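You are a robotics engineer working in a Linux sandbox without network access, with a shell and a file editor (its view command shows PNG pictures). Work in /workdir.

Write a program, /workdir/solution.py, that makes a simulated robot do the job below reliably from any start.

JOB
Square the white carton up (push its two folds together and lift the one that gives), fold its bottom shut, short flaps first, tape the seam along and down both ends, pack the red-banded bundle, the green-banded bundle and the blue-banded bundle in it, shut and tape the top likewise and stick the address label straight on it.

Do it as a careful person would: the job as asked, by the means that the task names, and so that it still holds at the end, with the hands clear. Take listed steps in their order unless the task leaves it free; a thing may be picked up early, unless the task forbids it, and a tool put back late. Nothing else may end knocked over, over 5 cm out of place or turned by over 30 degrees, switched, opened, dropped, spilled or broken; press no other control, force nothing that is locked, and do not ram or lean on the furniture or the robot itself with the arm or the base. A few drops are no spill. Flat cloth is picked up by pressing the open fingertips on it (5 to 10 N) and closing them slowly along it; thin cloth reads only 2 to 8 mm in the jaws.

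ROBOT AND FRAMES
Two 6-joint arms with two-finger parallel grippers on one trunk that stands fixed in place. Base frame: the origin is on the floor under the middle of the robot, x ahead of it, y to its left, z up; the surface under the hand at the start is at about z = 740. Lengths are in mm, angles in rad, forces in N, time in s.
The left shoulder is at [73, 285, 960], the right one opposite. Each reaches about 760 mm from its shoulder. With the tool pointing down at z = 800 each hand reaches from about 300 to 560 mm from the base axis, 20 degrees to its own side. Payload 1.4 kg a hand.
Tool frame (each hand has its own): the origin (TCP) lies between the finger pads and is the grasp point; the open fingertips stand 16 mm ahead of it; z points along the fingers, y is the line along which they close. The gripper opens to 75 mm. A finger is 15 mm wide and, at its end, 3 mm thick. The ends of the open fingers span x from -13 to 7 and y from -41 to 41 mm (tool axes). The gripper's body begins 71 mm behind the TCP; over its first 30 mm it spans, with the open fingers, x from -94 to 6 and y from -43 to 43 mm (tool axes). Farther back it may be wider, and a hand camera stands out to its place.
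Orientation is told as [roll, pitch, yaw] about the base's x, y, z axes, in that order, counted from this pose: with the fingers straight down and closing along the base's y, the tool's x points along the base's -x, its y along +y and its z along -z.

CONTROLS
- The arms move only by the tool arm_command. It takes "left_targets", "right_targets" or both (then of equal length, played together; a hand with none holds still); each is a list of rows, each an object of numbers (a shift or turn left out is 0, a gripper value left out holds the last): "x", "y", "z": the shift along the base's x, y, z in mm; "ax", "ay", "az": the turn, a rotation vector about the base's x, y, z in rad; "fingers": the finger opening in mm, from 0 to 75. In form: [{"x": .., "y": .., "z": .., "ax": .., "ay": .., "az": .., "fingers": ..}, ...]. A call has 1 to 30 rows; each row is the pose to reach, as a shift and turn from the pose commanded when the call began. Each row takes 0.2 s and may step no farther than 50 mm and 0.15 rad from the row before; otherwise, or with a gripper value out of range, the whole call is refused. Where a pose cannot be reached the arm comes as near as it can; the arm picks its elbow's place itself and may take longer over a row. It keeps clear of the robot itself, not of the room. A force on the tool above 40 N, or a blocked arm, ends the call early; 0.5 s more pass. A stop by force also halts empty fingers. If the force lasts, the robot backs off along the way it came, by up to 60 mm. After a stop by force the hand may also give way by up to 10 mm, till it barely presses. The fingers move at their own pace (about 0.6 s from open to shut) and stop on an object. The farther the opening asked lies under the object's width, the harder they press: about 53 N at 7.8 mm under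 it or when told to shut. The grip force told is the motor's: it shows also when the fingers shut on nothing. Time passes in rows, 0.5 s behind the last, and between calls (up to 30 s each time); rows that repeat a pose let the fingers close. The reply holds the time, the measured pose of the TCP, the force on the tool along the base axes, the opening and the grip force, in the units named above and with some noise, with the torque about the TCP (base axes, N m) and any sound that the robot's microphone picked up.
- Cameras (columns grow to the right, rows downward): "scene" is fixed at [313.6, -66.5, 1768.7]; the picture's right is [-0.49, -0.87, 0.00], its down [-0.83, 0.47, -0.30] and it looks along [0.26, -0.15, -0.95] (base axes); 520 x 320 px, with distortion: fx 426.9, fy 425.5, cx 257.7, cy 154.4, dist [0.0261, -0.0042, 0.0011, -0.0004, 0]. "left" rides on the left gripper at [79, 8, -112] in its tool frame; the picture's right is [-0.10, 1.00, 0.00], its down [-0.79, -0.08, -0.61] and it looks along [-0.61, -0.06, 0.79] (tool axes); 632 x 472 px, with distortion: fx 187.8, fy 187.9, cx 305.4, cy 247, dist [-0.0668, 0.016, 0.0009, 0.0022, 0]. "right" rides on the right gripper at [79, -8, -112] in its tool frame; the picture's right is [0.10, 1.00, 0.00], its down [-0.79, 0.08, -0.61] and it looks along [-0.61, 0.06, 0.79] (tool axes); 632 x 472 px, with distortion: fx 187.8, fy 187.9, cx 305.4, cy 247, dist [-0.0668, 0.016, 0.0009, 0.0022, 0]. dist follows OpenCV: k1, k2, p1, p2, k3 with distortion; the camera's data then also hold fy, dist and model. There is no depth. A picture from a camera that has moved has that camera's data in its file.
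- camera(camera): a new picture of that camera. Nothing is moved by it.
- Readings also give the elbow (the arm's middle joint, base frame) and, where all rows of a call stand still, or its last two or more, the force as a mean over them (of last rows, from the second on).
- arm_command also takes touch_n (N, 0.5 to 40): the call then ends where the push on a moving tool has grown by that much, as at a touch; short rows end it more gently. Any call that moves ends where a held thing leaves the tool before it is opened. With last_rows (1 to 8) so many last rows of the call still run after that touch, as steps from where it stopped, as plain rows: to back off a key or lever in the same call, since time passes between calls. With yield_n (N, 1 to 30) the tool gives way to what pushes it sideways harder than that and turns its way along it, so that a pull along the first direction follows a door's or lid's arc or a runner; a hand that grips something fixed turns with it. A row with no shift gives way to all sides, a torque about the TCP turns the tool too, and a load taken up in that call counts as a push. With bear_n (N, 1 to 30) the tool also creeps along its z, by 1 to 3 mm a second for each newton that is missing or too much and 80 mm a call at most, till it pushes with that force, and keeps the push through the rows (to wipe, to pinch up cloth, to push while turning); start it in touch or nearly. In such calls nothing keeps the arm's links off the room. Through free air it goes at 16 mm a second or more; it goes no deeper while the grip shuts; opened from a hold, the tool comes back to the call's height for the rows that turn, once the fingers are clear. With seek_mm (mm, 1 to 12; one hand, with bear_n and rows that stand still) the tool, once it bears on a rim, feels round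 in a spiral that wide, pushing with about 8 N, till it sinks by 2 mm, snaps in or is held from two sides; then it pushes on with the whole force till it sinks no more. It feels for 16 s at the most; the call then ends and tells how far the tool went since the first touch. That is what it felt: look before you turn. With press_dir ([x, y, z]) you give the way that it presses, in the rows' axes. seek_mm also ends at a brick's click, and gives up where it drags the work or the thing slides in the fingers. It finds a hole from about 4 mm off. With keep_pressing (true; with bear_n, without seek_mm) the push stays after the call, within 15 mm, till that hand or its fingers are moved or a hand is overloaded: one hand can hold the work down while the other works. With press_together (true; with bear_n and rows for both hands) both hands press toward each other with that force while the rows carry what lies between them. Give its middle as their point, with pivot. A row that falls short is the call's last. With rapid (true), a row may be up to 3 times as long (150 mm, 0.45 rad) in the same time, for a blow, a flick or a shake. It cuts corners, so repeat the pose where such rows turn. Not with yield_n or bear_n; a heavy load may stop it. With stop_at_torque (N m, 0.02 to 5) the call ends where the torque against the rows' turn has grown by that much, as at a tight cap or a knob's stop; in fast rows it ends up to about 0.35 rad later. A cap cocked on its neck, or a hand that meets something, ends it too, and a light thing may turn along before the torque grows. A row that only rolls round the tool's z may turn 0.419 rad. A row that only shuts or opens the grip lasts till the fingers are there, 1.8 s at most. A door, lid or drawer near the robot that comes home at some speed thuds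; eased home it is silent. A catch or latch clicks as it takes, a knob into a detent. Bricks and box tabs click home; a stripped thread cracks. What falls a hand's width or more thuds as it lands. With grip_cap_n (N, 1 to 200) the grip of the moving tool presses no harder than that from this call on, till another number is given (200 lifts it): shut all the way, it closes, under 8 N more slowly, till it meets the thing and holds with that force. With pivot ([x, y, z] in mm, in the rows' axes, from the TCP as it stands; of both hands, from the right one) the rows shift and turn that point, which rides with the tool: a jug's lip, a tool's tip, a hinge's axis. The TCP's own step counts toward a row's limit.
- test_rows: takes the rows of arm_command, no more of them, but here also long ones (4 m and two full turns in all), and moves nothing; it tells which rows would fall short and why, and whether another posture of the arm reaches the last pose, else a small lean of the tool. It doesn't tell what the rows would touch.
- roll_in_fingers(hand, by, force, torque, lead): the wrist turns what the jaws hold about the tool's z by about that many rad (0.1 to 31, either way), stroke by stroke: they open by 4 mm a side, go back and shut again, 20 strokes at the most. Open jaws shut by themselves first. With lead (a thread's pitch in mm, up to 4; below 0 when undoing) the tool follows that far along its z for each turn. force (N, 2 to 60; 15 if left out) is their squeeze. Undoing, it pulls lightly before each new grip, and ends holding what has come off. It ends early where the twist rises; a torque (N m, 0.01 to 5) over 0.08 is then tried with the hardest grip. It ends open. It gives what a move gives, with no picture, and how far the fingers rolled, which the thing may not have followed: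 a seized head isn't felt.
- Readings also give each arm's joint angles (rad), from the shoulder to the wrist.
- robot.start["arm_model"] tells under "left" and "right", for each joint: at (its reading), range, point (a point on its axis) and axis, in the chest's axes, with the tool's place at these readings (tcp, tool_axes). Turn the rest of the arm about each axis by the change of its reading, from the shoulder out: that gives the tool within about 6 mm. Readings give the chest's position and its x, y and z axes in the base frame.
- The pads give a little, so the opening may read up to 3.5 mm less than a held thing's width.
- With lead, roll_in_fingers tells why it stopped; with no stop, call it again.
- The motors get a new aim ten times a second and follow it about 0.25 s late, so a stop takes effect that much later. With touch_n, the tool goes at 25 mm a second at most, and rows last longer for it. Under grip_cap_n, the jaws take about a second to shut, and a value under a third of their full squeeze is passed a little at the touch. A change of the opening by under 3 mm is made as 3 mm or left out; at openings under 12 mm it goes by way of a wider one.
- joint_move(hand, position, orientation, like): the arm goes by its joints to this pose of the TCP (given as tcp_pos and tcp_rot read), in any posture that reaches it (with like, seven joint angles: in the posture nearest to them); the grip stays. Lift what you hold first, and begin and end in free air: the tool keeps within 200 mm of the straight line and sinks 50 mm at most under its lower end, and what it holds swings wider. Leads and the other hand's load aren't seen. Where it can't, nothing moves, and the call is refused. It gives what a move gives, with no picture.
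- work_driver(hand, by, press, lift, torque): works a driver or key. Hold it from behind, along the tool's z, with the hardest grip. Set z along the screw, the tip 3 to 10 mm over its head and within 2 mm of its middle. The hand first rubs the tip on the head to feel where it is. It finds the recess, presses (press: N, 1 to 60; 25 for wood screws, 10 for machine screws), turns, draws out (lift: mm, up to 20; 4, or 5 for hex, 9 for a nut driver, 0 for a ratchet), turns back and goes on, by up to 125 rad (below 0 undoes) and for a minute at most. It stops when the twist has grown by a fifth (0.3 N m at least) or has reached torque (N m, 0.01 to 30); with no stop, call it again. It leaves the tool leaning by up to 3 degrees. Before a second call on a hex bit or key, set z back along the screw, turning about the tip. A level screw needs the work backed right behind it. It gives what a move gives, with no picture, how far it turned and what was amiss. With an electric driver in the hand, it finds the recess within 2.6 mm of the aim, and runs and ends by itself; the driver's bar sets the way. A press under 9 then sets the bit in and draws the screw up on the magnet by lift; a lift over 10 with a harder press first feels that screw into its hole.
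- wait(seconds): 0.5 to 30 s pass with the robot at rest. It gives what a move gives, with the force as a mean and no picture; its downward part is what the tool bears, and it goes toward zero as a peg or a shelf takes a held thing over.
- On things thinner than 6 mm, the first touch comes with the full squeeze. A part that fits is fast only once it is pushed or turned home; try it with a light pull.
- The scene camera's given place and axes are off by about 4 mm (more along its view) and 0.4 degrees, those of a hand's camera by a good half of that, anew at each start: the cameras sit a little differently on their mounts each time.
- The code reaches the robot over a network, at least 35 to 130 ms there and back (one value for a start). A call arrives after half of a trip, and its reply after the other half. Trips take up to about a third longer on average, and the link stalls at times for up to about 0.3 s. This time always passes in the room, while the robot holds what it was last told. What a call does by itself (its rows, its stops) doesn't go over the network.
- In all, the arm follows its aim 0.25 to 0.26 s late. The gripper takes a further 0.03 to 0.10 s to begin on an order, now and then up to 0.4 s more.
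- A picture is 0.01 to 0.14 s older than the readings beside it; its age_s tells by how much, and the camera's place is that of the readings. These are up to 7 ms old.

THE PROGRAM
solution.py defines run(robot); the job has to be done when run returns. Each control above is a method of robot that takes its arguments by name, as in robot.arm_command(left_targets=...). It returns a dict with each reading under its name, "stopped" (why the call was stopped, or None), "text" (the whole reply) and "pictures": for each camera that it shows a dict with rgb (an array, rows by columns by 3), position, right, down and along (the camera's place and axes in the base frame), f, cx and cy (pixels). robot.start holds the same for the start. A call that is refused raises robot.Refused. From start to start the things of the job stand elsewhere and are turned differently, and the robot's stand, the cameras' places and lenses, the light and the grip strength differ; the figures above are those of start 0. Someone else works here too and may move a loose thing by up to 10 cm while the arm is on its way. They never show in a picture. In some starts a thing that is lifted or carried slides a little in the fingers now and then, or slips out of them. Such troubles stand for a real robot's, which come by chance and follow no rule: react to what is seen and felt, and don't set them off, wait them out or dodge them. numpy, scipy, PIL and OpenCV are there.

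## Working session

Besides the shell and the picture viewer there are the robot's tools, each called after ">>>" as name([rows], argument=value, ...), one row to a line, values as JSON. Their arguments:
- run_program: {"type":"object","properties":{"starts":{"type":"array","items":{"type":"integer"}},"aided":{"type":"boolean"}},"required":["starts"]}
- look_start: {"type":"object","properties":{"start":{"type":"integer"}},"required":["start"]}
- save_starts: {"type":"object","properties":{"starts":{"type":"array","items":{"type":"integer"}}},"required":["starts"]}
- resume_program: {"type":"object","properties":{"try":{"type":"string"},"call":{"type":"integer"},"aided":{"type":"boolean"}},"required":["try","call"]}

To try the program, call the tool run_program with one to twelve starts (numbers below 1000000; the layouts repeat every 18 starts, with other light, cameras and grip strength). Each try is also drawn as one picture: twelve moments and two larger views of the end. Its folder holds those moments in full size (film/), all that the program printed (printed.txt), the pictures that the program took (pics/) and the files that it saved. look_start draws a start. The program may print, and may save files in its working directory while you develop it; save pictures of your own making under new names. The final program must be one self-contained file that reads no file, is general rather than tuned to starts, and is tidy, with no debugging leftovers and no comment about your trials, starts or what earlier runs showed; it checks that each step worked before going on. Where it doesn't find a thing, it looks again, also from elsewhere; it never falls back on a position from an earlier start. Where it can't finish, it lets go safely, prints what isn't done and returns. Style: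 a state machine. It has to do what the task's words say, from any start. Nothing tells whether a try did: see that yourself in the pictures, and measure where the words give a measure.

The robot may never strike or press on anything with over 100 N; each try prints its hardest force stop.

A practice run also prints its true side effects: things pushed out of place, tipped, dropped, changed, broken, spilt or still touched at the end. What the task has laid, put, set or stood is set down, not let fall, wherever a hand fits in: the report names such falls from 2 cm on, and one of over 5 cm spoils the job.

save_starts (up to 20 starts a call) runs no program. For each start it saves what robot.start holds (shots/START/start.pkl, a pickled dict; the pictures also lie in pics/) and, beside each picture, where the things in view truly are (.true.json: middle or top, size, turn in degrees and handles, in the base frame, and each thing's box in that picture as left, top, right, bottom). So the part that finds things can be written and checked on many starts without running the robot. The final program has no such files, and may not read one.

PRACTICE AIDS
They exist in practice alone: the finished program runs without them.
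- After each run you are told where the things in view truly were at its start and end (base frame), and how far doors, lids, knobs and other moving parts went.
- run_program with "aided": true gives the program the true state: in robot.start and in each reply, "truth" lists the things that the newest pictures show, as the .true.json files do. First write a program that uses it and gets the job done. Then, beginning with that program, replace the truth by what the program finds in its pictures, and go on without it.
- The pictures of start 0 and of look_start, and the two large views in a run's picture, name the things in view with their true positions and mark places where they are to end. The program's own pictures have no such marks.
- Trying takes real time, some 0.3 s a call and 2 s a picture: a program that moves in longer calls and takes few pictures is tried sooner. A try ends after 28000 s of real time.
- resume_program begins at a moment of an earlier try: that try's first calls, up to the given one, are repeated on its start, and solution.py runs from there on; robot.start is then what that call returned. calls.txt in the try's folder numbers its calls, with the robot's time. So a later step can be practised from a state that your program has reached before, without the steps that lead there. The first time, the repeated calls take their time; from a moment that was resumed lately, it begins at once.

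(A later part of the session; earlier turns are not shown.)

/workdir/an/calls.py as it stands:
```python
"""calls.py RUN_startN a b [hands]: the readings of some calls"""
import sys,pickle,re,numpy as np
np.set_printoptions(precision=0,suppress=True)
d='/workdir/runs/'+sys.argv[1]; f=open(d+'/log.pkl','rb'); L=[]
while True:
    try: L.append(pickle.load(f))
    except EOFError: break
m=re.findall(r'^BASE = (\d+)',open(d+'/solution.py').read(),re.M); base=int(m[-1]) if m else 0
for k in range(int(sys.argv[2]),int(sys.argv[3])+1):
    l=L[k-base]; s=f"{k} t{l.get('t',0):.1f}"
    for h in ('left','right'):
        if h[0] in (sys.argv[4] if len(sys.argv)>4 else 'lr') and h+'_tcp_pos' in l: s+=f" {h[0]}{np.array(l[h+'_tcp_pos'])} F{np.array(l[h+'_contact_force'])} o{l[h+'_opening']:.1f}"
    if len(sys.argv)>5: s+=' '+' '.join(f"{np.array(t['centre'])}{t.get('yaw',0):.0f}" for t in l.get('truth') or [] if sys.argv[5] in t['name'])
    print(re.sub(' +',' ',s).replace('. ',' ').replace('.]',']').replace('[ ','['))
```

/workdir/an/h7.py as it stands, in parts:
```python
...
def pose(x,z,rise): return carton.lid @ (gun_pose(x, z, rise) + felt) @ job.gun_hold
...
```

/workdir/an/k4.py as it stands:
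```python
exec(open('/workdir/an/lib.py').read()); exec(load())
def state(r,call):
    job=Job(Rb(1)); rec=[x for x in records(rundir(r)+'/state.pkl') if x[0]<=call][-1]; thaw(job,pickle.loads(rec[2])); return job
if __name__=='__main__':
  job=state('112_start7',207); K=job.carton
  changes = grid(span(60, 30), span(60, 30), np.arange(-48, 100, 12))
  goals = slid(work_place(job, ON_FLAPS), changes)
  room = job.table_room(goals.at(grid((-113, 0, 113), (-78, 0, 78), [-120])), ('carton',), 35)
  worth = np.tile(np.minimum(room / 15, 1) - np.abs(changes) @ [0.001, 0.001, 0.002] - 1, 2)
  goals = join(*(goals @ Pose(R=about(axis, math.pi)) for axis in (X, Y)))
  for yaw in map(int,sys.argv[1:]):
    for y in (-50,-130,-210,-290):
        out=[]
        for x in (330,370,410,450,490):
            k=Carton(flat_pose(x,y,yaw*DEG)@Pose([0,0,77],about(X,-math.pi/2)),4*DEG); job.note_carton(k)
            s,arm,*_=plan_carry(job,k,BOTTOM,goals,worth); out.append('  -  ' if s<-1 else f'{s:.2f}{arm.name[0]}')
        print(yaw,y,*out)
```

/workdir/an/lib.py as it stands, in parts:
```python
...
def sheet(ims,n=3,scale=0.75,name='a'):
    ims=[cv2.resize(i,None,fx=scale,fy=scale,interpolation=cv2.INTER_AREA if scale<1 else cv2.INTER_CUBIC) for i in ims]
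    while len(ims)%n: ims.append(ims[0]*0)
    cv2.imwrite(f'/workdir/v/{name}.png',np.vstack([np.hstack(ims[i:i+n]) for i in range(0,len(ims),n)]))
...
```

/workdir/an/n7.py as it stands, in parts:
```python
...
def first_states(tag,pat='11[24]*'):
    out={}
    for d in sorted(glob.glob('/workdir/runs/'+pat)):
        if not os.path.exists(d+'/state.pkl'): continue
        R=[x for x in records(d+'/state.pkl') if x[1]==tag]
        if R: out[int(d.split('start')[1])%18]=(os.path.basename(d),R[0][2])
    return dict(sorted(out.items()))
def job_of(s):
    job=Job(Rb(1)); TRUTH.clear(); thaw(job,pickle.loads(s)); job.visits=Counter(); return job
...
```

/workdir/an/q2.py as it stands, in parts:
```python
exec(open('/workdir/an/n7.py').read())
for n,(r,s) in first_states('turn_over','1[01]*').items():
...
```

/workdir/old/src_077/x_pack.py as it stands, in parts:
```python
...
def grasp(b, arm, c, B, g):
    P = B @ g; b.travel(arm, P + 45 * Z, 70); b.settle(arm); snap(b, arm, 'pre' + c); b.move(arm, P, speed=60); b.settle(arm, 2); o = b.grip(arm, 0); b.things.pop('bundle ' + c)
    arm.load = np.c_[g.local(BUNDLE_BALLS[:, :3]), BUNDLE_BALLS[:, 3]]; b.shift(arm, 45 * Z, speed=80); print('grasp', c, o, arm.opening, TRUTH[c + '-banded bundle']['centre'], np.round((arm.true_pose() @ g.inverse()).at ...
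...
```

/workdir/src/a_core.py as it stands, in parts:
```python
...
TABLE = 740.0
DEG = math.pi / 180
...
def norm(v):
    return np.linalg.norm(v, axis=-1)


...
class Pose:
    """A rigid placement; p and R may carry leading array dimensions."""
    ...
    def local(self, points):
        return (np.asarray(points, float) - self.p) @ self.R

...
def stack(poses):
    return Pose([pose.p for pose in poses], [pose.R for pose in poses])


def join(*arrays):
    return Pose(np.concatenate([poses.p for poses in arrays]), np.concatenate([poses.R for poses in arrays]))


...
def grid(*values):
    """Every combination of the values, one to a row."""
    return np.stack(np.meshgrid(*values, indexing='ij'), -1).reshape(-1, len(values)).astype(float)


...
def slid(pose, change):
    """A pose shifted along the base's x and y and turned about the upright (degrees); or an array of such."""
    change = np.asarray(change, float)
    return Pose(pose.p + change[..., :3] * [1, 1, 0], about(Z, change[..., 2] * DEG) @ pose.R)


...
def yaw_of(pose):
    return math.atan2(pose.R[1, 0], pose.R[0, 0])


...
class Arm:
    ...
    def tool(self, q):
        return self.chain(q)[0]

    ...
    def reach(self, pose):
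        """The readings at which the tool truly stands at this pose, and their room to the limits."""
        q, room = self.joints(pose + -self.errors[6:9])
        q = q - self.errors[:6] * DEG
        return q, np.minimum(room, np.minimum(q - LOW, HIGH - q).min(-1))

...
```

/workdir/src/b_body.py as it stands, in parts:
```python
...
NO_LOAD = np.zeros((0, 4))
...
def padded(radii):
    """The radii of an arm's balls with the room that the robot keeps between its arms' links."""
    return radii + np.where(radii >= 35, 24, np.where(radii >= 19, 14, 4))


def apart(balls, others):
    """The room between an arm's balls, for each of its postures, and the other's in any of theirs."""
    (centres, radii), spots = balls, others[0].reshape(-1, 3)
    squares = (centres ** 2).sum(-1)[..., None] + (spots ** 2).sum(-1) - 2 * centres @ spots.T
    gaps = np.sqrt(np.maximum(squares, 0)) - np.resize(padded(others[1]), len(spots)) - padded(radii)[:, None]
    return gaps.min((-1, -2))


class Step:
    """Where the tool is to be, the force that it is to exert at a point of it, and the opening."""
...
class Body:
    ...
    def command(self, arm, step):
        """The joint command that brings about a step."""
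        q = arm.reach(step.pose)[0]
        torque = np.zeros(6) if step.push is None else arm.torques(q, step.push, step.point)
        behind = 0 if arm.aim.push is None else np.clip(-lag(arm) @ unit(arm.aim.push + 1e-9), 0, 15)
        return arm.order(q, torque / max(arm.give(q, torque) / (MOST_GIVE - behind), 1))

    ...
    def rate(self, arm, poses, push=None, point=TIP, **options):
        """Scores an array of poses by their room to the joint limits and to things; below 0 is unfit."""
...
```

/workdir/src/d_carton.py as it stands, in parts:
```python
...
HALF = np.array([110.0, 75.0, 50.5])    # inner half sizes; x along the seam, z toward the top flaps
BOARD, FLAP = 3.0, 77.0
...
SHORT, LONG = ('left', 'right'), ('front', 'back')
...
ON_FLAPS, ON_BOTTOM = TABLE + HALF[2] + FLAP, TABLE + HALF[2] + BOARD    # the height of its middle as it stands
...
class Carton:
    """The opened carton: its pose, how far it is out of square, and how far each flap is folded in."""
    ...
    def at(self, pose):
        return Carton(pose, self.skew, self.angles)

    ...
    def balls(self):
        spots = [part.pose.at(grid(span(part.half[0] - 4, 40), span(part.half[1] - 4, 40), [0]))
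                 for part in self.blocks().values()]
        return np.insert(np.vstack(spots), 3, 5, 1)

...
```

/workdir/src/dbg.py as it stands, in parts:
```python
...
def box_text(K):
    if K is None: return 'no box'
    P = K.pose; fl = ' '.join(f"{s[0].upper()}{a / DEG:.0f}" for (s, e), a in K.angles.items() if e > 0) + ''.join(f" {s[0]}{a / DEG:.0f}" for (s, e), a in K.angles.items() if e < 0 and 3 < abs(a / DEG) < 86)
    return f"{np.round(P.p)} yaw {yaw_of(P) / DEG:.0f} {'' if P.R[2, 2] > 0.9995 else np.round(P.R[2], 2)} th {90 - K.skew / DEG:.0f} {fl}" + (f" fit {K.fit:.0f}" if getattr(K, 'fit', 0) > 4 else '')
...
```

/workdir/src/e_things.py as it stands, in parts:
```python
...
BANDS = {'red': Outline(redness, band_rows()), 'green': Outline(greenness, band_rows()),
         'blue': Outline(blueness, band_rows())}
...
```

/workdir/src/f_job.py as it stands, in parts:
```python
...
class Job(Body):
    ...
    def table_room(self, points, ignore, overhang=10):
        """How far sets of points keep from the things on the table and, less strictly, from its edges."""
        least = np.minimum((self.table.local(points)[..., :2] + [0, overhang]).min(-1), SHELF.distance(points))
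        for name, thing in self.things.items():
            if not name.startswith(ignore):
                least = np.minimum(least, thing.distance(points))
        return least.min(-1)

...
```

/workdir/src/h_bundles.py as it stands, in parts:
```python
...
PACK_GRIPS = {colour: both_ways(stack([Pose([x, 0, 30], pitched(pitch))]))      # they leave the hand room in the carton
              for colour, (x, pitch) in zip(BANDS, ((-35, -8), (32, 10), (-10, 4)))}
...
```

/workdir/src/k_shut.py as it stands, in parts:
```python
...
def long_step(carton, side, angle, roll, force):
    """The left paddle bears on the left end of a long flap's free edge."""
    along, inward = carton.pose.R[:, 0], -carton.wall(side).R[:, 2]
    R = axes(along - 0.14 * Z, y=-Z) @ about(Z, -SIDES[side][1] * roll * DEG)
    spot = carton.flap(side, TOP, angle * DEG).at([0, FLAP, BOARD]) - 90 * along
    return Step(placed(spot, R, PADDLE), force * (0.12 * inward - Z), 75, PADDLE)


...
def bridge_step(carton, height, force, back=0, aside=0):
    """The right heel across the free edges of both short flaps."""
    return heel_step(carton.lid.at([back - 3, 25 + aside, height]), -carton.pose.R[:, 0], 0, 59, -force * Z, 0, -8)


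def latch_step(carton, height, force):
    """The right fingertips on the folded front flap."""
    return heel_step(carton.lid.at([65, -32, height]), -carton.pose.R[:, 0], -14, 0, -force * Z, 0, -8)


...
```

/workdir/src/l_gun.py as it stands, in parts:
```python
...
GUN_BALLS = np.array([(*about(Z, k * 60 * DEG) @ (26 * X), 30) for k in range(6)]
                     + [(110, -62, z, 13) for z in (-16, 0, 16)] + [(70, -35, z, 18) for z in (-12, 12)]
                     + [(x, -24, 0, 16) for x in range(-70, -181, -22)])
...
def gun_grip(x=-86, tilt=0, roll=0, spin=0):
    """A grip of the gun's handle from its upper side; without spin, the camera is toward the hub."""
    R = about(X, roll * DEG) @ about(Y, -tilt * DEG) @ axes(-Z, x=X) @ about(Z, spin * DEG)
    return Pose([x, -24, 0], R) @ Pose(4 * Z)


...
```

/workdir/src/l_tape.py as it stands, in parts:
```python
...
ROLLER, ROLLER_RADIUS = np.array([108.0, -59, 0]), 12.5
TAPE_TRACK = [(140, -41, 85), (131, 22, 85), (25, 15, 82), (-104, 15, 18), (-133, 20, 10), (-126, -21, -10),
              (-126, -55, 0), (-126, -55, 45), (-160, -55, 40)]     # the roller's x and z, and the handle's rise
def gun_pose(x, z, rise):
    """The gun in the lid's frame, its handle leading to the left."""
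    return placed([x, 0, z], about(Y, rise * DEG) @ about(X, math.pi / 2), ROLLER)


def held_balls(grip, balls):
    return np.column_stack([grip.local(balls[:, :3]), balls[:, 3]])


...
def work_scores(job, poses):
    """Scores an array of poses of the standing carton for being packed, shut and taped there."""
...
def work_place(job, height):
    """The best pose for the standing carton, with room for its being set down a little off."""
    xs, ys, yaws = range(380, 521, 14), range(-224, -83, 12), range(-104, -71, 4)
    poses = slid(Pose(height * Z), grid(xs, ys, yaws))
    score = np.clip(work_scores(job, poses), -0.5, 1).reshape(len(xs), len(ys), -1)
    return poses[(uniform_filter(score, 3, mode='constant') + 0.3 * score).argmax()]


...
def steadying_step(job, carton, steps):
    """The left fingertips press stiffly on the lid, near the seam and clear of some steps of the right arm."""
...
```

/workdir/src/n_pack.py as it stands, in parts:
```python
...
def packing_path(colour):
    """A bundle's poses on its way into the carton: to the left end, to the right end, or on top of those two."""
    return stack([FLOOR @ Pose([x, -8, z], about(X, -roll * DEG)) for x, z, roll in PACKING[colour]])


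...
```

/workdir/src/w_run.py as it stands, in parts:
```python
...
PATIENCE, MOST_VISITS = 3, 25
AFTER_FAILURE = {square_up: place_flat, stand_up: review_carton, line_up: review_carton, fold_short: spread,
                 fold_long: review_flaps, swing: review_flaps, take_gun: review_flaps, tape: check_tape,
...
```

```bash
cd /workdir && cat src/l_gun.py
```

```text
# ---------------------------------------------------------------- handling the tape gun

GUN_MIDDLE = Pose([-31.4, -6.2, 0])
GUN_BALLS = np.array([(*about(Z, k * 60 * DEG) @ (26 * X), 30) for k in range(6)]
                     + [(110, -62, z, 13) for z in (-16, 0, 16)] + [(70, -35, z, 18) for z in (-12, 12)]
                     + [(x, -24, 0, 16) for x in range(-70, -181, -22)])
WORKING_GRIPS = grid((-80, -88), (-6, -3, 0, 4), (0, -10, 10), [0])
OTHER_GRIPS = grid((-80, -92, -105, -120, -140, -165), span(40, 10), (0, -10, 10, -20, 20, -30, 30), (0, 180))


def gun_grip(x=-86, tilt=0, roll=0, spin=0):
    """A grip of the gun's handle from its upper side; without spin, the camera is toward the hub."""
    R = about(X, roll * DEG) @ about(Y, -tilt * DEG) @ axes(-Z, x=X) @ about(Z, spin * DEG)
    return Pose([x, -24, 0], R) @ Pose(4 * Z)


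def gun_scores(job, poses, grips):
    """Scores grips of the gun where it lies, and the way down to them."""
    options = dict(opening=50, load=NO_LOAD, touching=True, ignore=('arm', 'gun'))
    return np.minimum(*(job.rate(job.right, poses @ grips + height * Z, **options) for height in (0, 50)))


def grip_worth(job, pose, rows):
    """Scores rows of gun_grip's arguments for taking the gun up; the nearer to square and to the hub, the better."""
    grips, balls = stack([gun_grip(*row) for row in rows]), hand_balls(50)
    centres = grips.at(balls[:, :3])
    room = (np.maximum(norm(centres[..., :2]) - 56, centres[..., 2] - 28) - balls[:, 3]).min(-1)    # to the roll
    score = np.minimum(np.minimum(gun_scores(job, pose, grips), (room - rows[:, 3] / 40) / 6), 0.8)
    return np.where(score > 0.1, score - np.abs(rows - [-84, -2, 0, 0]) @ [1 / 250, 1 / 200, 1 / 60, 0], -9)


def gun_places(job):
    """Free places for the gun round its home, and how far each is from it; 1 is out of place."""
    changes = grid(span(132, 12), span(132, 12), np.arange(-24, 85, 6))
    places = slid(job.gun_home @ GUN_MIDDLE, changes) @ GUN_MIDDLE.inverse()
    cost = np.maximum(norm(changes[:, :2]) / 50, np.abs(changes[:, 2]) / 30) + norm(changes) / 1000
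    points, home = places.at(GUN_BALLS[:, :3]), job.gun_home.at(GUN_BALLS[:, :3])
    beyond = job.table.local(points)[..., 0].max(-1) - job.table.local(home)[:, 0].max()
    room = job.table_room(points[:, :11], ('gun',))
    free = (room > min(25, room[cost.argmin()] - 3)) & (beyond < 25)
    return places[free], cost[free]


def find_gun(job):
    """Looks for the gun where it was last, and then all over the table. If it was moved there, so is its home."""
    last, lay_there = job.gun, 'gun body' in job.things
    shot = job.look_from(job.right, last.at(GUN.points[::4]), (220, 330), 0.75)
    pose, part = locate([shot], GUN, last, 125, 45, 12)
    if part < 0.45:
        pose, part = locate(overview(job), GUN, flat_pose(250, -500, 0, GUN_HEIGHT), (320, 300), 180, 14)
    if part < 0.4:
        raise Failed('the tape gun is lost')
    job.note_gun(pose)
    if not job.gun_home or lay_there and last.gap(pose)[0] > 25:
        job.gun_home = pose @ last.inverse() @ (job.gun_home or last)


def check_hold(job):
    job.see_hold(job.right, GUN, job.right.grasp, GUN_BALLS, 0.3)


def see_gun(job):
    """The gun's pose as seen from the hand that stands over it."""
    pose, part = locate([job.shot(job.right)], GUN, job.gun, 30, 10, 6, rise=5)
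    if part < 0.35:
        raise Failed('the tape gun is not where it was')
    return pose


def pick_gun(job, x, tilt, roll, spin):
    arm, grip = job.right, gun_grip(x, tilt, roll, spin)
    job.travel(arm, job.gun @ grip + 55 * Z, 50)
    pose = see_gun(job)
    if spin:        # the hub is then seen edge on, which tells only how the gun lies sideways
        pose = pose @ Pose(pose.local(job.gun.p) * [1, 0, 1])
    if arm.reach(pose @ grip)[1] < -0.02:
        raise Failed('the tape gun lies beyond this grip')
    job.move(arm, pose @ grip + 35 * Z)
    job.settle(arm, 1.5)
    job.move(arm, pose @ grip, speed=60)
    job.settle(arm, 2)
    if arm.true_pose().p[2] > arm.aim.pose.p[2] + 5 or not 17 < job.grip(arm, 0) < 29:
        job.grip(arm, 50)
        job.shift(arm, 55 * Z)
        raise Failed('the tape gun was not gripped')
    job.take(arm, 'gun', gun_grip(x, tilt, 0, spin), GUN_BALLS, 4)
    job.shift(arm, 25 * Z, speed=50)
    check_hold(job)


def lay_gun(job, goal):
    """Lays the gun down till the table bears it, and lets go."""
    arm = job.right
    job.travel(arm, goal @ arm.grasp + 25 * Z, margin=12, pace=0.7)
    check_hold(job)
    pose = goal @ arm.grasp
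    job.move(arm, pose + 15 * Z)
    job.settle(arm, 3, 2)
    job.move(arm, pose, speed=40)
    job.move(arm, pose, push=-4.5 * Z, speed=40)
    job.grip(arm, 50)
    job.note_gun(goal)
    job.move(arm, pose + 55 * Z, speed=80)


def nearest_place(job, places, cost, hold):
    """The place of least cost at which the gun can be laid down with a hold, and that cost."""
    among = np.flatnonzero(job.right.reach(places @ hold)[1] > 0.04)
    among = among[np.argsort(cost[among])[:900]]
    score = gun_scores(job, places[among], hold)
    total = np.where(score > 0.25, cost[among] + 0.3 * np.maximum(0.8 - score, 0), 9)
    return (places[among[total.argmin()]], total.min()) if len(among) else (None, 9)


def draw_gun(job, shifts, worth):
    """Slides the gun by the best of some shifts, with the fingertips on its roll."""
    pose, options = job.gun, []
    for number in np.argsort(-np.asarray(worth))[:4]:
        ease, tool = plan_draw(job, job.right, ('arm', 'gun'), pose.at(grid(span(16, 16), span(16, 16), [27])), shifts[number])
        options.append((ease + worth[number], tool, shifts[number]))
    score, tool, shift = max(options, key=lambda option: option[0], default=(-9,) * 3)
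    job.trace('draw gun', round(score, 2), shift)
    if score < 0:
        raise Failed('the hand does not get at the tape gun')
    draw_along(job, job.right, tool, DRAW_OPENING, shift, 12, lambda: see_gun(job).p - pose.p)
    job.forget('gun')
    job.gun = pose + shift


def free_gun(job):
    """Draws the gun out from where no grip gets at its handle."""
    shifts = np.vstack([about(Z, np.arange(0, 360, 30) * DEG) @ (far * X) for far in (45, 75)])
    shifts = shifts[job.table_room((job.gun + shifts).at(GUN_BALLS[:11, :3]), ('gun',)) > 25]
    draw_gun(job, shifts, [max(grip_worth(job, job.gun + shift, WORKING_GRIPS).max(),
                               grip_worth(job, job.gun + shift, OTHER_GRIPS).max() - 0.3) - norm(shift) / 500
                           for shift in shifts])


def move_gun(job, places, cost):
    """Takes the gun with any grip that serves, and lays it at the best of some places."""
    worth, options = grip_worth(job, job.gun, OTHER_GRIPS), []
    for number in np.argsort(-worth)[:40]:
        if worth[number] > -9:
            goal, price = nearest_place(job, places, cost, gun_grip(*OTHER_GRIPS[number] * [1, 1, 0, 1]))
            options.append((price - worth[number], goal, OTHER_GRIPS[number]))
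    price, goal, row = min(options, key=lambda option: option[0], default=(9, None, None))
    job.trace('move gun', round(price, 2), row)
    if price > 5:
        free_gun(job)
    else:
        pick_gun(job, *row)
        lay_gun(job, goal)


def take_gun(job):
    """Takes the gun for taping; first it is turned, if the wrist does not reach round to that grip."""
    find_gun(job)
    worth = grip_worth(job, job.gun, WORKING_GRIPS)
    if worth.max() > 0.1:
        pick_gun(job, *WORKING_GRIPS[worth.argmax()])
        return tape
    places, cost = gun_places(job)
    among = np.flatnonzero(job.right.reach(places @ gun_grip(tilt=-2))[1] > 0.16)
    among = among[np.argsort(cost[among])[:300]]
    among = among[gun_scores(job, places[among], gun_grip(tilt=-2)) > 0.8]
    move_gun(job, places[among], cost[among])
    return take_gun


def put_gun_down(job):
    goal, price = nearest_place(job, *gun_places(job), job.right.grasp)
    if price > 5:
        raise Failed('there is no place for the tape gun')
    lay_gun(job, goal)
    return check_tape


def return_gun(job):
    """Sees to it that the gun lies as it was found."""
    find_gun(job)
    shift, angle = (job.gun @ GUN_MIDDLE).gap(job.gun_home @ GUN_MIDDLE)
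    if shift < 38 and angle < 24 * DEG or job.visits[return_gun] > 5:
        return reach_label
    if angle < 24 * DEG and job.visits[return_gun] > 1:
        home = (job.gun_home @ GUN_MIDDLE).p - (job.gun @ GUN_MIDDLE).p
        draw_gun(job, np.outer((1, 0.8, 0.6), home), (0.4, 0.3, 0.2))
    else:
        move_gun(job, *gun_places(job))
    return return_gun
```

```bash
cd /workdir && cat > an/q3.py <<'E'
exec(open('/workdir/an/n7.py').read())
# top view of the work-place constraints
def plot(job,title):
    im=np.full((520,520,3),255,np.uint8); px=lambda p:(int((200-p[1])*0.65),int((850-p[0])*0.65))
    def poly(P,c,w=1): cv2.polylines(im,[np.array([px(p) for p in P])],True,c,w)
    poly(job.table.at(np.array([[0,0,0],[900,0,0],[900,900,0],[0,900,0]])),(120,120,120))
    for n,t in job.things.items():
        if n.startswith('carton'): continue
        pts=t.pose.at(grid((-1,1),(-1,1),(-1,1))*t.half)[:,:2]; h=cv2.convexHull(pts.astype(np.float32))[:,0]
        poly(h,(0,0,255) if 'gun' in n else (200,0,0))
    poly([(163,-432),(163,432),(0,432),(0,-432)],(0,0,0))
    out=[]
    for h,c in ((ON_FLAPS,(0,160,0)),(ON_BOTTOM,(200,0,200))):
        W=work_place(job,h); s=work_scores(job,stack([W]))[0]; out.append(f'{W.p[0]:.0f},{W.p[1]:.0f},{yaw_of(W)/DEG:.0f}:{s:.2f}')
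        poly(W.at(np.array([[-113,-78,0],[113,-78,0],[113,78,0],[-113,78,0]])),c,2)
    cv2.putText(im,title+' '+' '.join(out),(4,16),0,0.5,(0,0,0),1); print(title,*out); return im
if __name__=='x' and sys.argv[0].endswith('q3.py'):
  ims=[]
  for n,(r,s) in first_states('place_flat','11[2467]*').items():
    job=job_of(s); ims.append(plot(job,str(n)))
  sheet(ims,6,0.62)
E
timeout 580 python3 an/q3.py
```

```text
0 478,-152,-84:0.77 520,-164,-80:0.71
1 478,-128,-84:1.00 506,-140,-80:0.95
2 408,-164,-96:0.71 492,-164,-84:0.71
3 380,-224,-100:0.11 450,-224,-88:0.11
4 380,-224,-100:0.11 520,-176,-76:0.59
5 436,-140,-92:0.95 422,-176,-96:0.59
6 380,-224,-100:0.11 478,-200,-84:0.35
7 464,-128,-88:1.00 492,-152,-84:0.83
8 380,-212,-100:0.23 408,-224,-96:0.11
9 478,-128,-84:1.00 492,-152,-84:0.83
10 394,-164,-96:0.71 464,-176,-88:0.59
11 478,-128,-84:1.00 492,-140,-84:0.95
13 380,-224,-100:0.11 380,-224,-100:0.00
14 380,-224,-100:0.11 408,-224,-96:0.11
15 380,-224,-100:0.11 450,-224,-88:0.11
16 380,-224,-100:0.11 520,-176,-76:0.56
17 492,-152,-84:0.65 506,-164,-80:0.71
```

View /workdir/v/a.png

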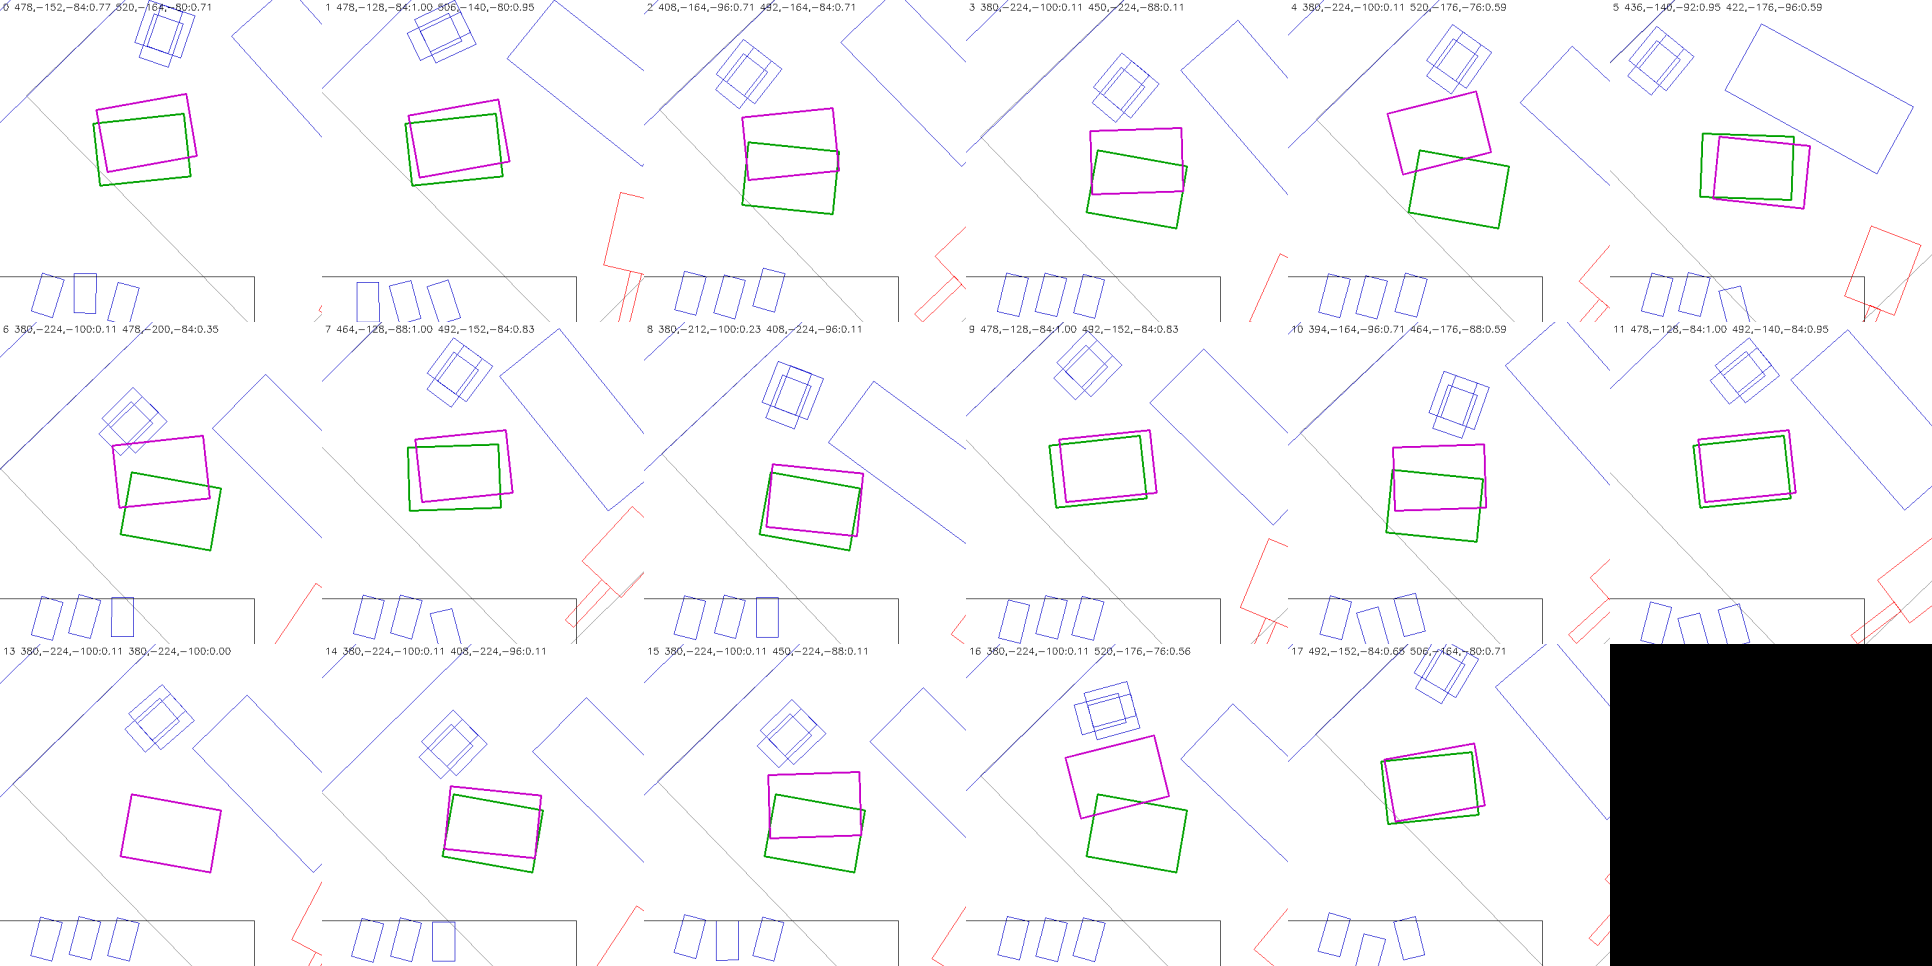

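```bash
cd /workdir && cat > an/q4.py <<'E'
exec(open('/workdir/an/n7.py').read())
def parts(job,poses):
    carton=Carton(Pose())
    tasks = {'L':(job.left, [long_step(carton, side, angle, roll, 0).pose + 20 * Z * (angle == 0) for side in LONG for angle, roll in ((0, 12), (90, 0))], 75),
             'B':(job.right, [bridge_step(carton, 85, 0).pose, bridge_step(carton, 0, 0).pose, latch_step(carton, 4, 0).pose], 0)}
    if poses.p[0, 2] < ON_FLAPS - 30: tasks['P']=(job.right, [packing_path(colour)[k] @ PACK_GRIPS[colour][0] for colour in BANDS for k in (0, -1)], 60)
    S={k:job.rate(arm, poses[:, None] @ stack(keys), opening=opening, load=NO_LOAD, ignore=('arm', 'carton')).min(1) for k,(arm, keys, opening) in tasks.items()}
    grip = gun_grip(tilt=-3); track = stack([Carton(Pose()).lid @ gun_pose(*mark) @ grip for mark in TAPE_TRACK])
    G=job.rate(job.right, poses[:, None] @ track, opening=22, load=held_balls(grip, GUN_BALLS), ignore=('arm', 'carton'))
    for k in range(len(TAPE_TRACK)): S[str(k)]=G[:,k]
    foot = poses.at(grid((-113, 0, 113), (-78, 0, 78), [0])) * [1, 1, 0] + (TABLE + 30) * Z
    S['T']=job.table_room(foot, ('carton',), 45) / 25
    return S
if sys.argv[0].endswith('q4.py'):
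  F=first_states('place_flat','11[2467]*'); job=job_of(F[int(sys.argv[1])][1]); h=ON_FLAPS if sys.argv[2]=='b' else ON_BOTTOM
  xs=range(310,521,21); ys=range(-150,-271,-20)
  for yaw in map(int,sys.argv[3:]):
    print('yaw',yaw,*[f'{x:5d}' for x in xs])
    for y in ys:
        poses=slid(Pose(h*Z),grid(xs,[y],[yaw])); S=parts(job,poses); A=np.array(list(S.values())); k=list(S)
        print(f'{y:7d}',*[f'{min(9,int(round(A[:,i].min()*10))):4d}{k[A[:,i].argmin()]}' for i in range(len(xs))])
E
python3 an/q4.py 13 t -84 -92 -100 -108 -116; python3 an/q4.py 13 b -100 -108 -116
```

```text
yaw -84   310   331   352   373   394   415   436   457   478   499   520
   -150  -285  -285  -286  -286  -246  -205  -105   -95  -165  -245  -315
   -170  -256  -256  -255  -275  -246  -205  -115   -25   -95  -175  -245
   -190  -256  -256  -256  -246  -246  -205  -115   -25   -25  -105  -30L
   -210  -256  -256  -256  -256  -256  -215  -115   -25    2T  -17L  -45L
   -230  -235  -235  -225  -256  -256  -215  -125   -35   -3T  -33L  -61L
   -250   -76   -66   -56   -46   -26  -215  -125   -35  -23L  -50L  -79L
   -270  -116  -116  -106   -86   -76   -56   -3T  -15L  -41L  -69L  -97L
yaw -92   310   331   352   373   394   415   436   457   478   499   520
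   -150  -266  -246  -246  -166   -85  -155  -235  -305  -385  -434  -53L
   -170  -286  -276  -246  -176   -76   -85  -165  -235  -315  -385  -66L
   -190  -275  -255  -246  -176   -86   -15   -95  -165  -245  -50L  -80L
   -210  -256  -246  -246  -176   -86    05   -25   -95  -36L  -65L  -96L
   -230  -256  -256  -246  -186   -86    16    4L  -25L  -53L  -82L -113L
   -250  -256  -256  -256  -186   -96    16  -17L  -43L  -71L -100L -131L
   -270   -36  -235  -225  -186   -96   -5L  -36L  -62L  -90L -119L -150L
yaw -100   310   331   352   373   394   415   436   457   478   499   520
   -150  -216  -145  -115  -195  -265  -324  -394  -425  -595  -77L -110L
   -170  -216  -126   -55  -125  -195  -275  -345  -404  -58L  -90L -123L
   -190  -226  -126   -36   -55  -125  -205  -275  -43L  -73L -104L -137L
   -210  -226  -136   -36   -10   -55  -135  -30L  -59L  -89L -120L -153L
   -230  -226  -136   -46   -10    25  -20L  -48L  -76L -106L -137L -170L
   -250  -226  -136   -46    10  -10L  -39L  -66L  -95L -124L -156L -188L
   -270  -236  -146   -56   -2L  -33L  -59L  -86L -114L -144L -175L -208L
yaw -108   310   331   352   373   394   415   436   457   478   499   520
   -150  -14B  -186  -244  -345  -495  -655  -825 -1015 -1205 -149L -187L
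   -170  -140  -125  -195  -266  -324  -404  -56L  -89L -122L -158L -196L
   -190  -210   -60  -125  -205  -275  -40L  -70L -102L -135L -170L -207L
   -210  -220   -70   -55  -135  -28L  -56L  -86L -117L -150L -184L -220L
   -230  -180   -40   -30  -18L  -45L  -73L -103L -134L -166L -201L -236L
   -250  -100   -30   -8L  -37L  -64L  -92L -122L -152L -185L -219L -254L
   -270   -30   -3L  -33L  -58L  -84L -112L -142L -172L -204L -238L -273L
yaw -116   310   331   352   373   394   415   436   457   478   499   520
   -150 -1042  -455  -615  -785  -965 -1165 -137L -181L -228L -277L -328L
   -170  -940  -214  -345  -515  -695 -101L -140L -181L -225L -272L -322L
   -190  -190  -175  -236  -44L  -76L -111L -147L -186L -228L -273L -320L
   -210  -250  -120  -30L  -59L  -90L -123L -158L -196L -236L -278L -324L
   -230  -280  -21L  -47L  -76L -106L -138L -172L -209L -247L -288L -331L
   -250  -270  -40L  -66L  -94L -124L -156L -189L -224L -262L -301L -343L
   -270  -36L  -61L  -87L -115L -144L -175L -208L -242L -279L -317L -358L
yaw -100   310   331   352   373   394   415   436   457   478   499   520
   -150   -3B   -45  -115  -195  -265  -345  -415  -43L  -73L -105L -138L
   -170   -25   -15   -45  -125  -195  -275  -345  -55L  -86L -117L -151L
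   -190   -96   -66    16   -55  -125  -205  -41L  -70L -100L -131L -164L
   -210  -175  -136   -46    25   -55  -29L  -57L  -85L -115L -147L -180L
   -230  -185  -135   -55    45  -20L  -46L  -73L -102L -132L -164L -196L
   -250  -185  -115   -35  -13L  -38L  -64L  -92L -120L -150L -182L -214L
   -270  -175  -105   -4L  -33L  -58L  -84L -111L -140L -170L -201L -234L
yaw -108   310   331   352   373   394   415   436   457   478   499   520
   -150  -14B  -195  -265  -324  -275  -43L  -75L -108L -143L -181L -220L
   -170   -8B  -125  -195  -275  -345  -55L  -86L -118L -153L -189L -227L
   -190   -2B   -55  -125  -205  -39L  -68L  -99L -131L -165L -200L -237L
   -210    10    25   -55  -28L  -55L  -84L -114L -145L -179L -214L -250L
   -230    06    7L  -20L  -45L  -72L -101L -131L -162L -195L -229L -265L
   -250    15  -14L  -38L  -64L  -91L -119L -149L -180L -213L -247L -282L
   -270   -7L  -34L  -58L  -84L -111L -139L -169L -199L -232L -266L -301L
yaw -116   310   331   352   373   394   415   436   457   478   499   520
   -150 -1081  -255  -405  -575  -92L -130L -172L -217L -264L -314L -365L
   -170  -462  -245  -32L  -64L  -98L -134L -174L -216L -261L -308L -358L
   -190  -13B  -175  -44L  -75L -107L -142L -180L -220L -262L -308L -356L
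   -210   -7B  -31L  -59L  -89L -120L -154L -190L -228L -269L -312L -358L
   -230  -23L  -49L  -76L -105L -136L -168L -203L -240L -279L -321L -365L
   -250  -42L  -68L  -94L -123L -153L -185L -219L -255L -293L -333L -375L
   -270  -63L  -88L -115L -143L -173L -204L -237L -272L -309L -348L -389L
```

```bash
cd /workdir && grep -n "steady" runs/117*/printed.txt runs/114*/printed.txt | cut -c1-210; grep -B12 -A8 "FAIL" runs/117_start121/printed.txt | head -60 | cut -c1-200; python3 an/calls.py 117_start121 738 748 | cut -c1-200
```

```text
runs/117_start111/printed.txt:135:   [309] steady 11.015826772354814 11.015826772354814 1.1859461585914606 [-45.  -0.   3.] [ 0.77 -0.15 -0.62] | [ 399. -225.  866.] yaw -101  th 92 L90 R90 F90 B90 | l-1,0,2 r0
runs/117_start111/printed.txt:291:   [603] steady 27.126402530515065 18.35533105799037 1.159423261062272 [-75.   0.   3.] [ 0.54 -0.15 -0.82] | [ 447. -223.  792.] yaw -89  th 88 L90 R90 F90 B90 | l2,-0,1 r-0,-
runs/117_start115/printed.txt:146:   [337] steady 39.01301863876958 16.528059401179135 0.9460851012936912 [-75.   0.   3.] [ 0.19  0.3  -0.94] | [ 460. -140.  866.] yaw -89  th 92 L90 R90 F90 B90 | l0,1,-3 r0,-
runs/117_start115/printed.txt:326:   [673] steady 52.941246633297794 14.914986481429764 0.866607321087726 [-75.   0.   3.] [ 0.22  0.28 -0.94] | [ 478. -145.  792.] yaw -85  th 88 L90 R90 F90 B90 | l1,0,-3 r1,0
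runs/117_start117/printed.txt:160:   [359] steady 43.61433803169618 14.403093766282808 0.8941155431388611 [-75.  -0.   3.] [-0.11  0.65 -0.75] | [ 477. -133.  866.] yaw -87  th 92 L90 R90 F90 B90 | l0,1,-0 r-1,
runs/117_start117/printed.txt:329:   [674] steady 46.079116736610914 12.295218356884007 0.9243956033373029 [-75.  -0.   3.] [ 0.42  0.02 -0.91] | [ 467. -147.  792.] yaw -88  th 88 L90 R90 F90 B90 | l1,0,0 r-1,
runs/117_start118/printed.txt:162:   [386] steady 31.009844393667464 13.872705003608289 0.9587797242688322 [-75.  -0.   3.] [ 0.16  0.32 -0.94] | [ 418. -180.  866.] yaw -96  th 92 L90 R90 F90 B90 | l1,-0,0 r-0
runs/117_start121/printed.txt:162:   [363] steady 15.741914572687548 15.741914572687548 1.2111385913708832 [-45.   0.   3.] [ 0.77 -0.18 -0.61] | [ 398. -227.  866.] yaw -99  th 92 L90 R90 F90 B90 | l1,1,1 r0,-
runs/117_start121/printed.txt:369:   [742] steady 19.24967944789759 14.772222080577947 1.317327755132738 [-45. -25.   3.] [ 0.71 -0.35 -0.61] | [ 465. -241.  792.] yaw -87  th 88 L90 R90 F90 B90 | l1,1,-2 r-0,0
runs/114_start108/printed.txt:202:   [464] steady 29.139218590637697 25.360747524007763 1.2173642033236345 [-45.  -0.   3.] [ 0.45  0.26 -0.85] | [ 499. -171.  866.] yaw -83  th 92 L90 R90 F90 B90 | l1,1,-1 r-1
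runs/114_start108/printed.txt:364:   [771] steady 40.94439287117012 10.16829056141377 1.0990395690578363 [-75.  -0.   3.] [ 0.51 -0.24 -0.82] | [ 522. -157.  792.] yaw -79  th 88 L90 R90 F90 B90 | l4,1,-2 r-1,0
runs/114_start123/printed.txt:158:   [352] steady 16.321065184886663 12.055165645942708 1.1220269722810041 [-45.  25.   3.] [ 0.71  0.13 -0.7 ] | [ 377. -229.  866.] yaw -103  th 89 L90 R90 F90 B90 | l-0,2,0 r0
runs/114_start125/printed.txt:167:   [380] steady 26.486734137603264 22.28642911363204 1.1529541584606051 [-45. -25.   3.] [ 0.42  0.31 -0.85] | [ 475. -169.  866.] yaw -88  th 88 L90 R90 F90 B90 | l-0,1,-1 r0,
   [451] 2 | [ 464. -224.  793.] yaw -88  th 88 L-0 R0 F0 B1 | l1,1,-0 r2,1,1
   [452] 3 | [ 464. -224.  793.] yaw -88  th 88 L-0 R0 F0 B1 | l1,0,-0 r2,1,0
   [453] 4 | [ 464. -224.  793.] yaw -88  th 88 L-0 R0 F0 B1 | l1,0,-0 r2,1,1
   sight_carton 456r (-15 -3 -2 y0.1 s-2 -2 1 -0 -0)
   locate 457 0.82 
   [457] in [-49.95   7.66 -47.3 ] | [ 465. -224.  793.] yaw -88  th 88 L-0 R0 F0 B1 | l1,0,-0 r0,-1,-6
[457] -> pack t=0 real=1438
   [457] green [ 0.78 -1.91] | [ 465. -224.  793.] yaw -88  th 88 L-0 R0 F0 B1 | l1,0,-0 r0,-1,-6
   locate 459 1.00 
   [461] at the bundle | [ 464. -225.  793.] yaw -88  th 88 L-0 R0 F0 B1 | l0,0,-0 r0,0,2
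   [467] hold [31.42 -0.68 30.18] [0.03 1.37 0.08] | [ 476. -224.  793.] yaw -89  th 88 L-0 R0 F1 B1 | l0,0,-0 r-0,-1,5
   sight_carton 468r None
  FAIL 468 Failed the carton is not where it was at: pack:2693
pack: the carton is not where it was
   locate 477 0.81 
[478] -> line_up t=965 real=1483
   sight_carton 480r (-16 -2 -3 y0.1 s-2 0 2 0 3)
   sight_carton 482r (-15 -3 -3 y-0.1 s-2 -0 0 1 -0)
   find_carton (-16 -3 -3 y0.1 s-2 0 1 2 -1)
   [482] line up -0.2 0.11 [ 450.  -224.   790.5] -88 | [ 476. -224.  793.] yaw -89  th 88 L-0 R0 F1 B1 | l-0,-0,-0 r-0,-1,0
[482] -> pack t=0 real=1496
--
   [724] 140 -41 85 | [ 465. -241.  792.] yaw -87  th 88 L90 R90 F90 B90 | l-3,3,4 r2,0,-1
   [729] 126.0 -41.0 85.0 -7.0 | [ 465. -242.  792.] yaw -87  th 88 L90 R90 F90 B90 | l-3,3,4 r-2,-1,0
   [730] 126.0 -13.0 85.0 -6.0 -1.0 | [ 465. -241.  792.] yaw -87  th 88 L90 R90 F90 B90 | l-3,3,4 r-1,2,4
   [732] 104 22 82 | [ 465. -241.  792.] yaw -87  th 88 L90 R90 F90 B90 | l-3,3,3 r2,-1,1
   [733] 104.0 16.0 82.0 0.0 3.0 | [ 465. -241.  792.] yaw -87  th 88 L90 R90 F90 B90 | l-3,3,3 r-1,-5,-3
   [734] 104.0 16.0 82.0 0.0 7.0 | [ 465. -241.  792.] yaw -87  th 88 L90 R90 F90 B90 | l-3,3,3 r-1,-5,-1
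   [735] 25.0 16.0 82.0 -1.0 7.0 | [ 465. -241.  792.] yaw -87  th 88 L90 R90 F90 B90 | l-3,3,3 r-4,-3,-0
   [739] -82.0 16.0 29.0 -1.0 7.0 | [ 465. -241.  792.] yaw -87  th 88 L90 R90 F90 B90 | l1,0,-2 r-1,-0,2
   [740] -100.0 16.0 18.0 -1.0 7.0 | [ 465. -241.  792.] yaw -87  th 88 L90 R90 F90 B90 | l1,1,-2 r0,0,2
   [741] -133 -21 -10 | [ 465. -241.  792.] yaw -87  th 88 L90 R90 F90 B90 | l1,1,-2 r-0,1,4
   [742] steady 19.24967944789759 14.772222080577947 1.317327755132738 [-45. -25.   3.] [ 0.71 -0.35 -0.61] | [ 465. -241.  792.] yaw -87  th 88 L90 R90 F90 B90 | l1,1,-2 r-0,0,1
SHORT 745 left  row 15 (row 15: the arm would meet the other arm; short by 6.0 mm and 0.017 rad)
  FAIL 746 Stopped a move was cut short: left hand out of reach, approached as far as the arm can at: tape:2514 < follow:505
tape: a move was cut short: left hand out of reach, approached as far as the arm can
HEARD 753 snap, rip, snap
[753] -> check_tape t=1482 real=2051
   sight_carton 755r (-16 1 -2 y-0.3 s-2 0 0 0 0)
   sight_carton 757r (-16 3 -2 y-0.5 s-2 0 0 0 0)
   find_carton (-16 2 -2 y-0.2 s-2 0 0 0 0)
   [759] right [8 8 8 8] [0 0 0 0] | [ 456. -268.  792.] yaw -99  th 88 L90 R90 F90 B90 | l1,2,0 r-0,-0,1
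   [762] left [0 0 8 8] [0 0 0 0] | [ 456. -268.  792.] yaw -99  th 88 L90 R90 F90 B90 | l-1,-1,0 r-1,-0,-1
  FAIL 762 Failed the tape does not run down the left end at: check_tape:2542
check_tape: the tape does not run down the left end
[765] -> review_flaps t=1508 real=2076
   sight_carton 767r (-16 -0 -1 y0.1 s-2 0 0 0 0)
   sight_carton 769r (-14 -2 -1 y-0.3 s-2 0 0 0 0)
   find_carton (-16 -1 -1 y0.3 s-2 0 0 0 0)
[769] -> line_up t=0 real=2087
   sight_carton 771r (-16 0 -1 y-0.2 s-2 0 0 0 0)
   sight_carton 774r (-14 -3 -1 y-0.1 s-2 0 0 0 0)
   find_carton (-14 -1 -1 y-0.1 s-2 0 0 0 0)
   [774] line up -8.4 0.11 [ 450.   -224.    790.51] -88 | [ 456. -268.  792.] yaw -99  th 88 L90 R90 F90 B90 | l-1,1,-0 r0,-1,-1
  FAIL 774 Failed the carton cannot be set in place at: line_up:2033
line_up: the carton cannot be set in place
[777] -> line_up t=1542 real=2108
   sight_carton 779r (-16 1 -1 y-0.4 s-2 0 0 0 0)
   sight_carton 781r (-14 4 -1 y-0.3 s-2 0 0 0 0)
   find_carton (-15 4 -1 y0.4 s-2 0 0 0 0)
738 t1428.7 l[270 235 1200] F[0 0 -1] o75.1 r[438 -23 998] F[-1 -2 5] o22.0
739 t1429.7 l[270 235 1200] F[-0 -1 -1] o75.1 r[436 -7 990] F[-1 -3 4] o22.0
740 t1431.4 l[270 235 1200] F[-0 -1 -1] o75.1 r[434 30 960] F[-0 -3 4] o22.0
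741 t1436.2 l[270 235 1200] F[1 0 -0] o75.1 r[430 86 833] F[-0 -1 -2] o22.0
742 t1437.0 l[270 235 1200] F[0 -1 1] o75.1 r[430 85 831] F[-0 -2 -3] o22.0
743 t1442.5 l[439 -199 898] F[-4 4 -0] o0.0 r[430 85 831] F[-0 -1 -3] o22.0
744 t1443.2 l[439 -200 896] F[-2 2 -0] o0.0 r[430 85 831] F[-0 -0 -3] o22.0
745 t1446.8 l[438 -200 868] F[2 -0 10] o0.0 r[430 85 831] F[-0 -1 -2] o22.0
746 t1447.6 l[439 -202 874] F[4 -5 0] o0.0 r[430 85 831] F[1 -1 -5] o22.0
747 t1448.4 l[439 -202 873] F[-1 1 -1] o0.0 r[430 85 831] F[-1 -1 -4] o22.0
748 t1449.2 l[439 -202 873] F[-0 -0 0] o0.0 r[430 86 831] F[-0 -2 -3] o22.0
```

```bash
cd /workdir && cat > an/q5.py <<'E'
exec(open('/workdir/an/n7.py').read())
job=state('117_start121',730); left,right=job.arms; carton=job.carton
along, wall, top = carton.pose.R[:, 0], HALF[0] + BOARD + ROLLER_RADIUS, BOARD + ROLLER_RADIUS
print(box_text(carton), right.grasp.p, left.errors.round(1), right.errors.round(1))
def step(x, z, rise, sideways=0, down=0):
    return Step(carton.lid @ gun_pose(x, z, rise) @ right.grasp, sideways * along - down * Z, point=right.grasp.local(ROLLER))
here=step(-133,-21,-10); right.aim=here; right.q=right.reach(here.pose)[0]; right.sent=right.tool(job.command(right,here)); left.aim=Step(left.aim.pose)
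job.reply={}; job.calls=0
st=steadying_step(job,carton,[step(-wall, -21, -10, 7.5), step(-wall, -55, 0, 7.5)])
for push in (0*Z,-4*Z,-8*Z,-11*Z,st.push):
    q=job.command(left,Step(st.pose,push)); out=[]
    for s in (here,step(-wall,-21,-10,3),step(-wall,-21,-10,7.5),step(-wall,-55,0,7.5,1),step(-wall,-55,0)):
        A,B=left.balls(q,0,as_read=True),right.balls(job.command(right,s),load=NO_LOAD,as_read=True)
        g=norm(A[0][:,None]-B[0])-padded(A[1])[:,None]-padded(B[1]); i,j=np.unravel_index(g.argmin(),g.shape)
        A2,B2=left.balls(q,0),right.balls(job.command(right,s),load=NO_LOAD)
        out.append(f'{g.min():.0f}/{apart(A2,B2):.0f}[{i},{j}]')
    print(np.round(push,1),np.round(left.tool(q).p-st.pose.p),*out)
E
python3 an/q5.py 2>&1 | cut -c1-250; sed -n 744,748p runs/117_start121/calls.txt | cut -c1-250
```

```text
[ 450. -243.  791.] yaw -86  th 90 L90 R90 F90 B90 [-80.18 -25.72  -3.59] [-0.1 -0.7  1.8  1.3 -0.5  2.4 -2.1  3.1  1.4 -0.1  3.  -3.4  0.1 -0.2 -0.2] [-0.4 -0.9  0.4  3.4 -1.6  1.8  2.  -3.1 -2.8  2.8 -0.2 -6.   0.1  0.1  0.1]
   [0] steady 17.141917809802678 9.688195921776554 1.317327755132738 [-45. -25.   3.] [ 0.71 -0.35 -0.61] | no box | l0,0,0 r0,0,0
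[0. 0. 0.] [ 13. -15.  19.] 23/27[3,3] 24/28[3,3] 24/29[3,3] 25/30[3,3] 23/28[3,3]
[-0. -0. -4.] [  6.   1. -17.] 18/22[3,3] 19/23[3,3] 19/23[3,3] 19/24[3,3] 18/22[3,3]
[-0. -0. -8.] [ -4.  20. -51.] 14/17[3,3] 14/18[3,3] 14/18[3,3] 14/19[3,3] 14/18[3,3]
[ -0.  -0. -11.] [-12.  34. -75.] 10/14[3,3] 11/14[3,3] 10/10[3,3] 11/13[3,3] 11/15[3,3]
[ -0.2   3.5 -13. ] [ -9.  43. -74.] 15/18[3,3] 15/15[3,3] 15/9[3,3] 16/12[3,3] 16/19[3,3]
744 1443.2 s arm_command
745 1446.8 s arm_command
746 1447.6 s joint_move
747 1448.4 s arm_command
748 1449.2 s arm_command
```

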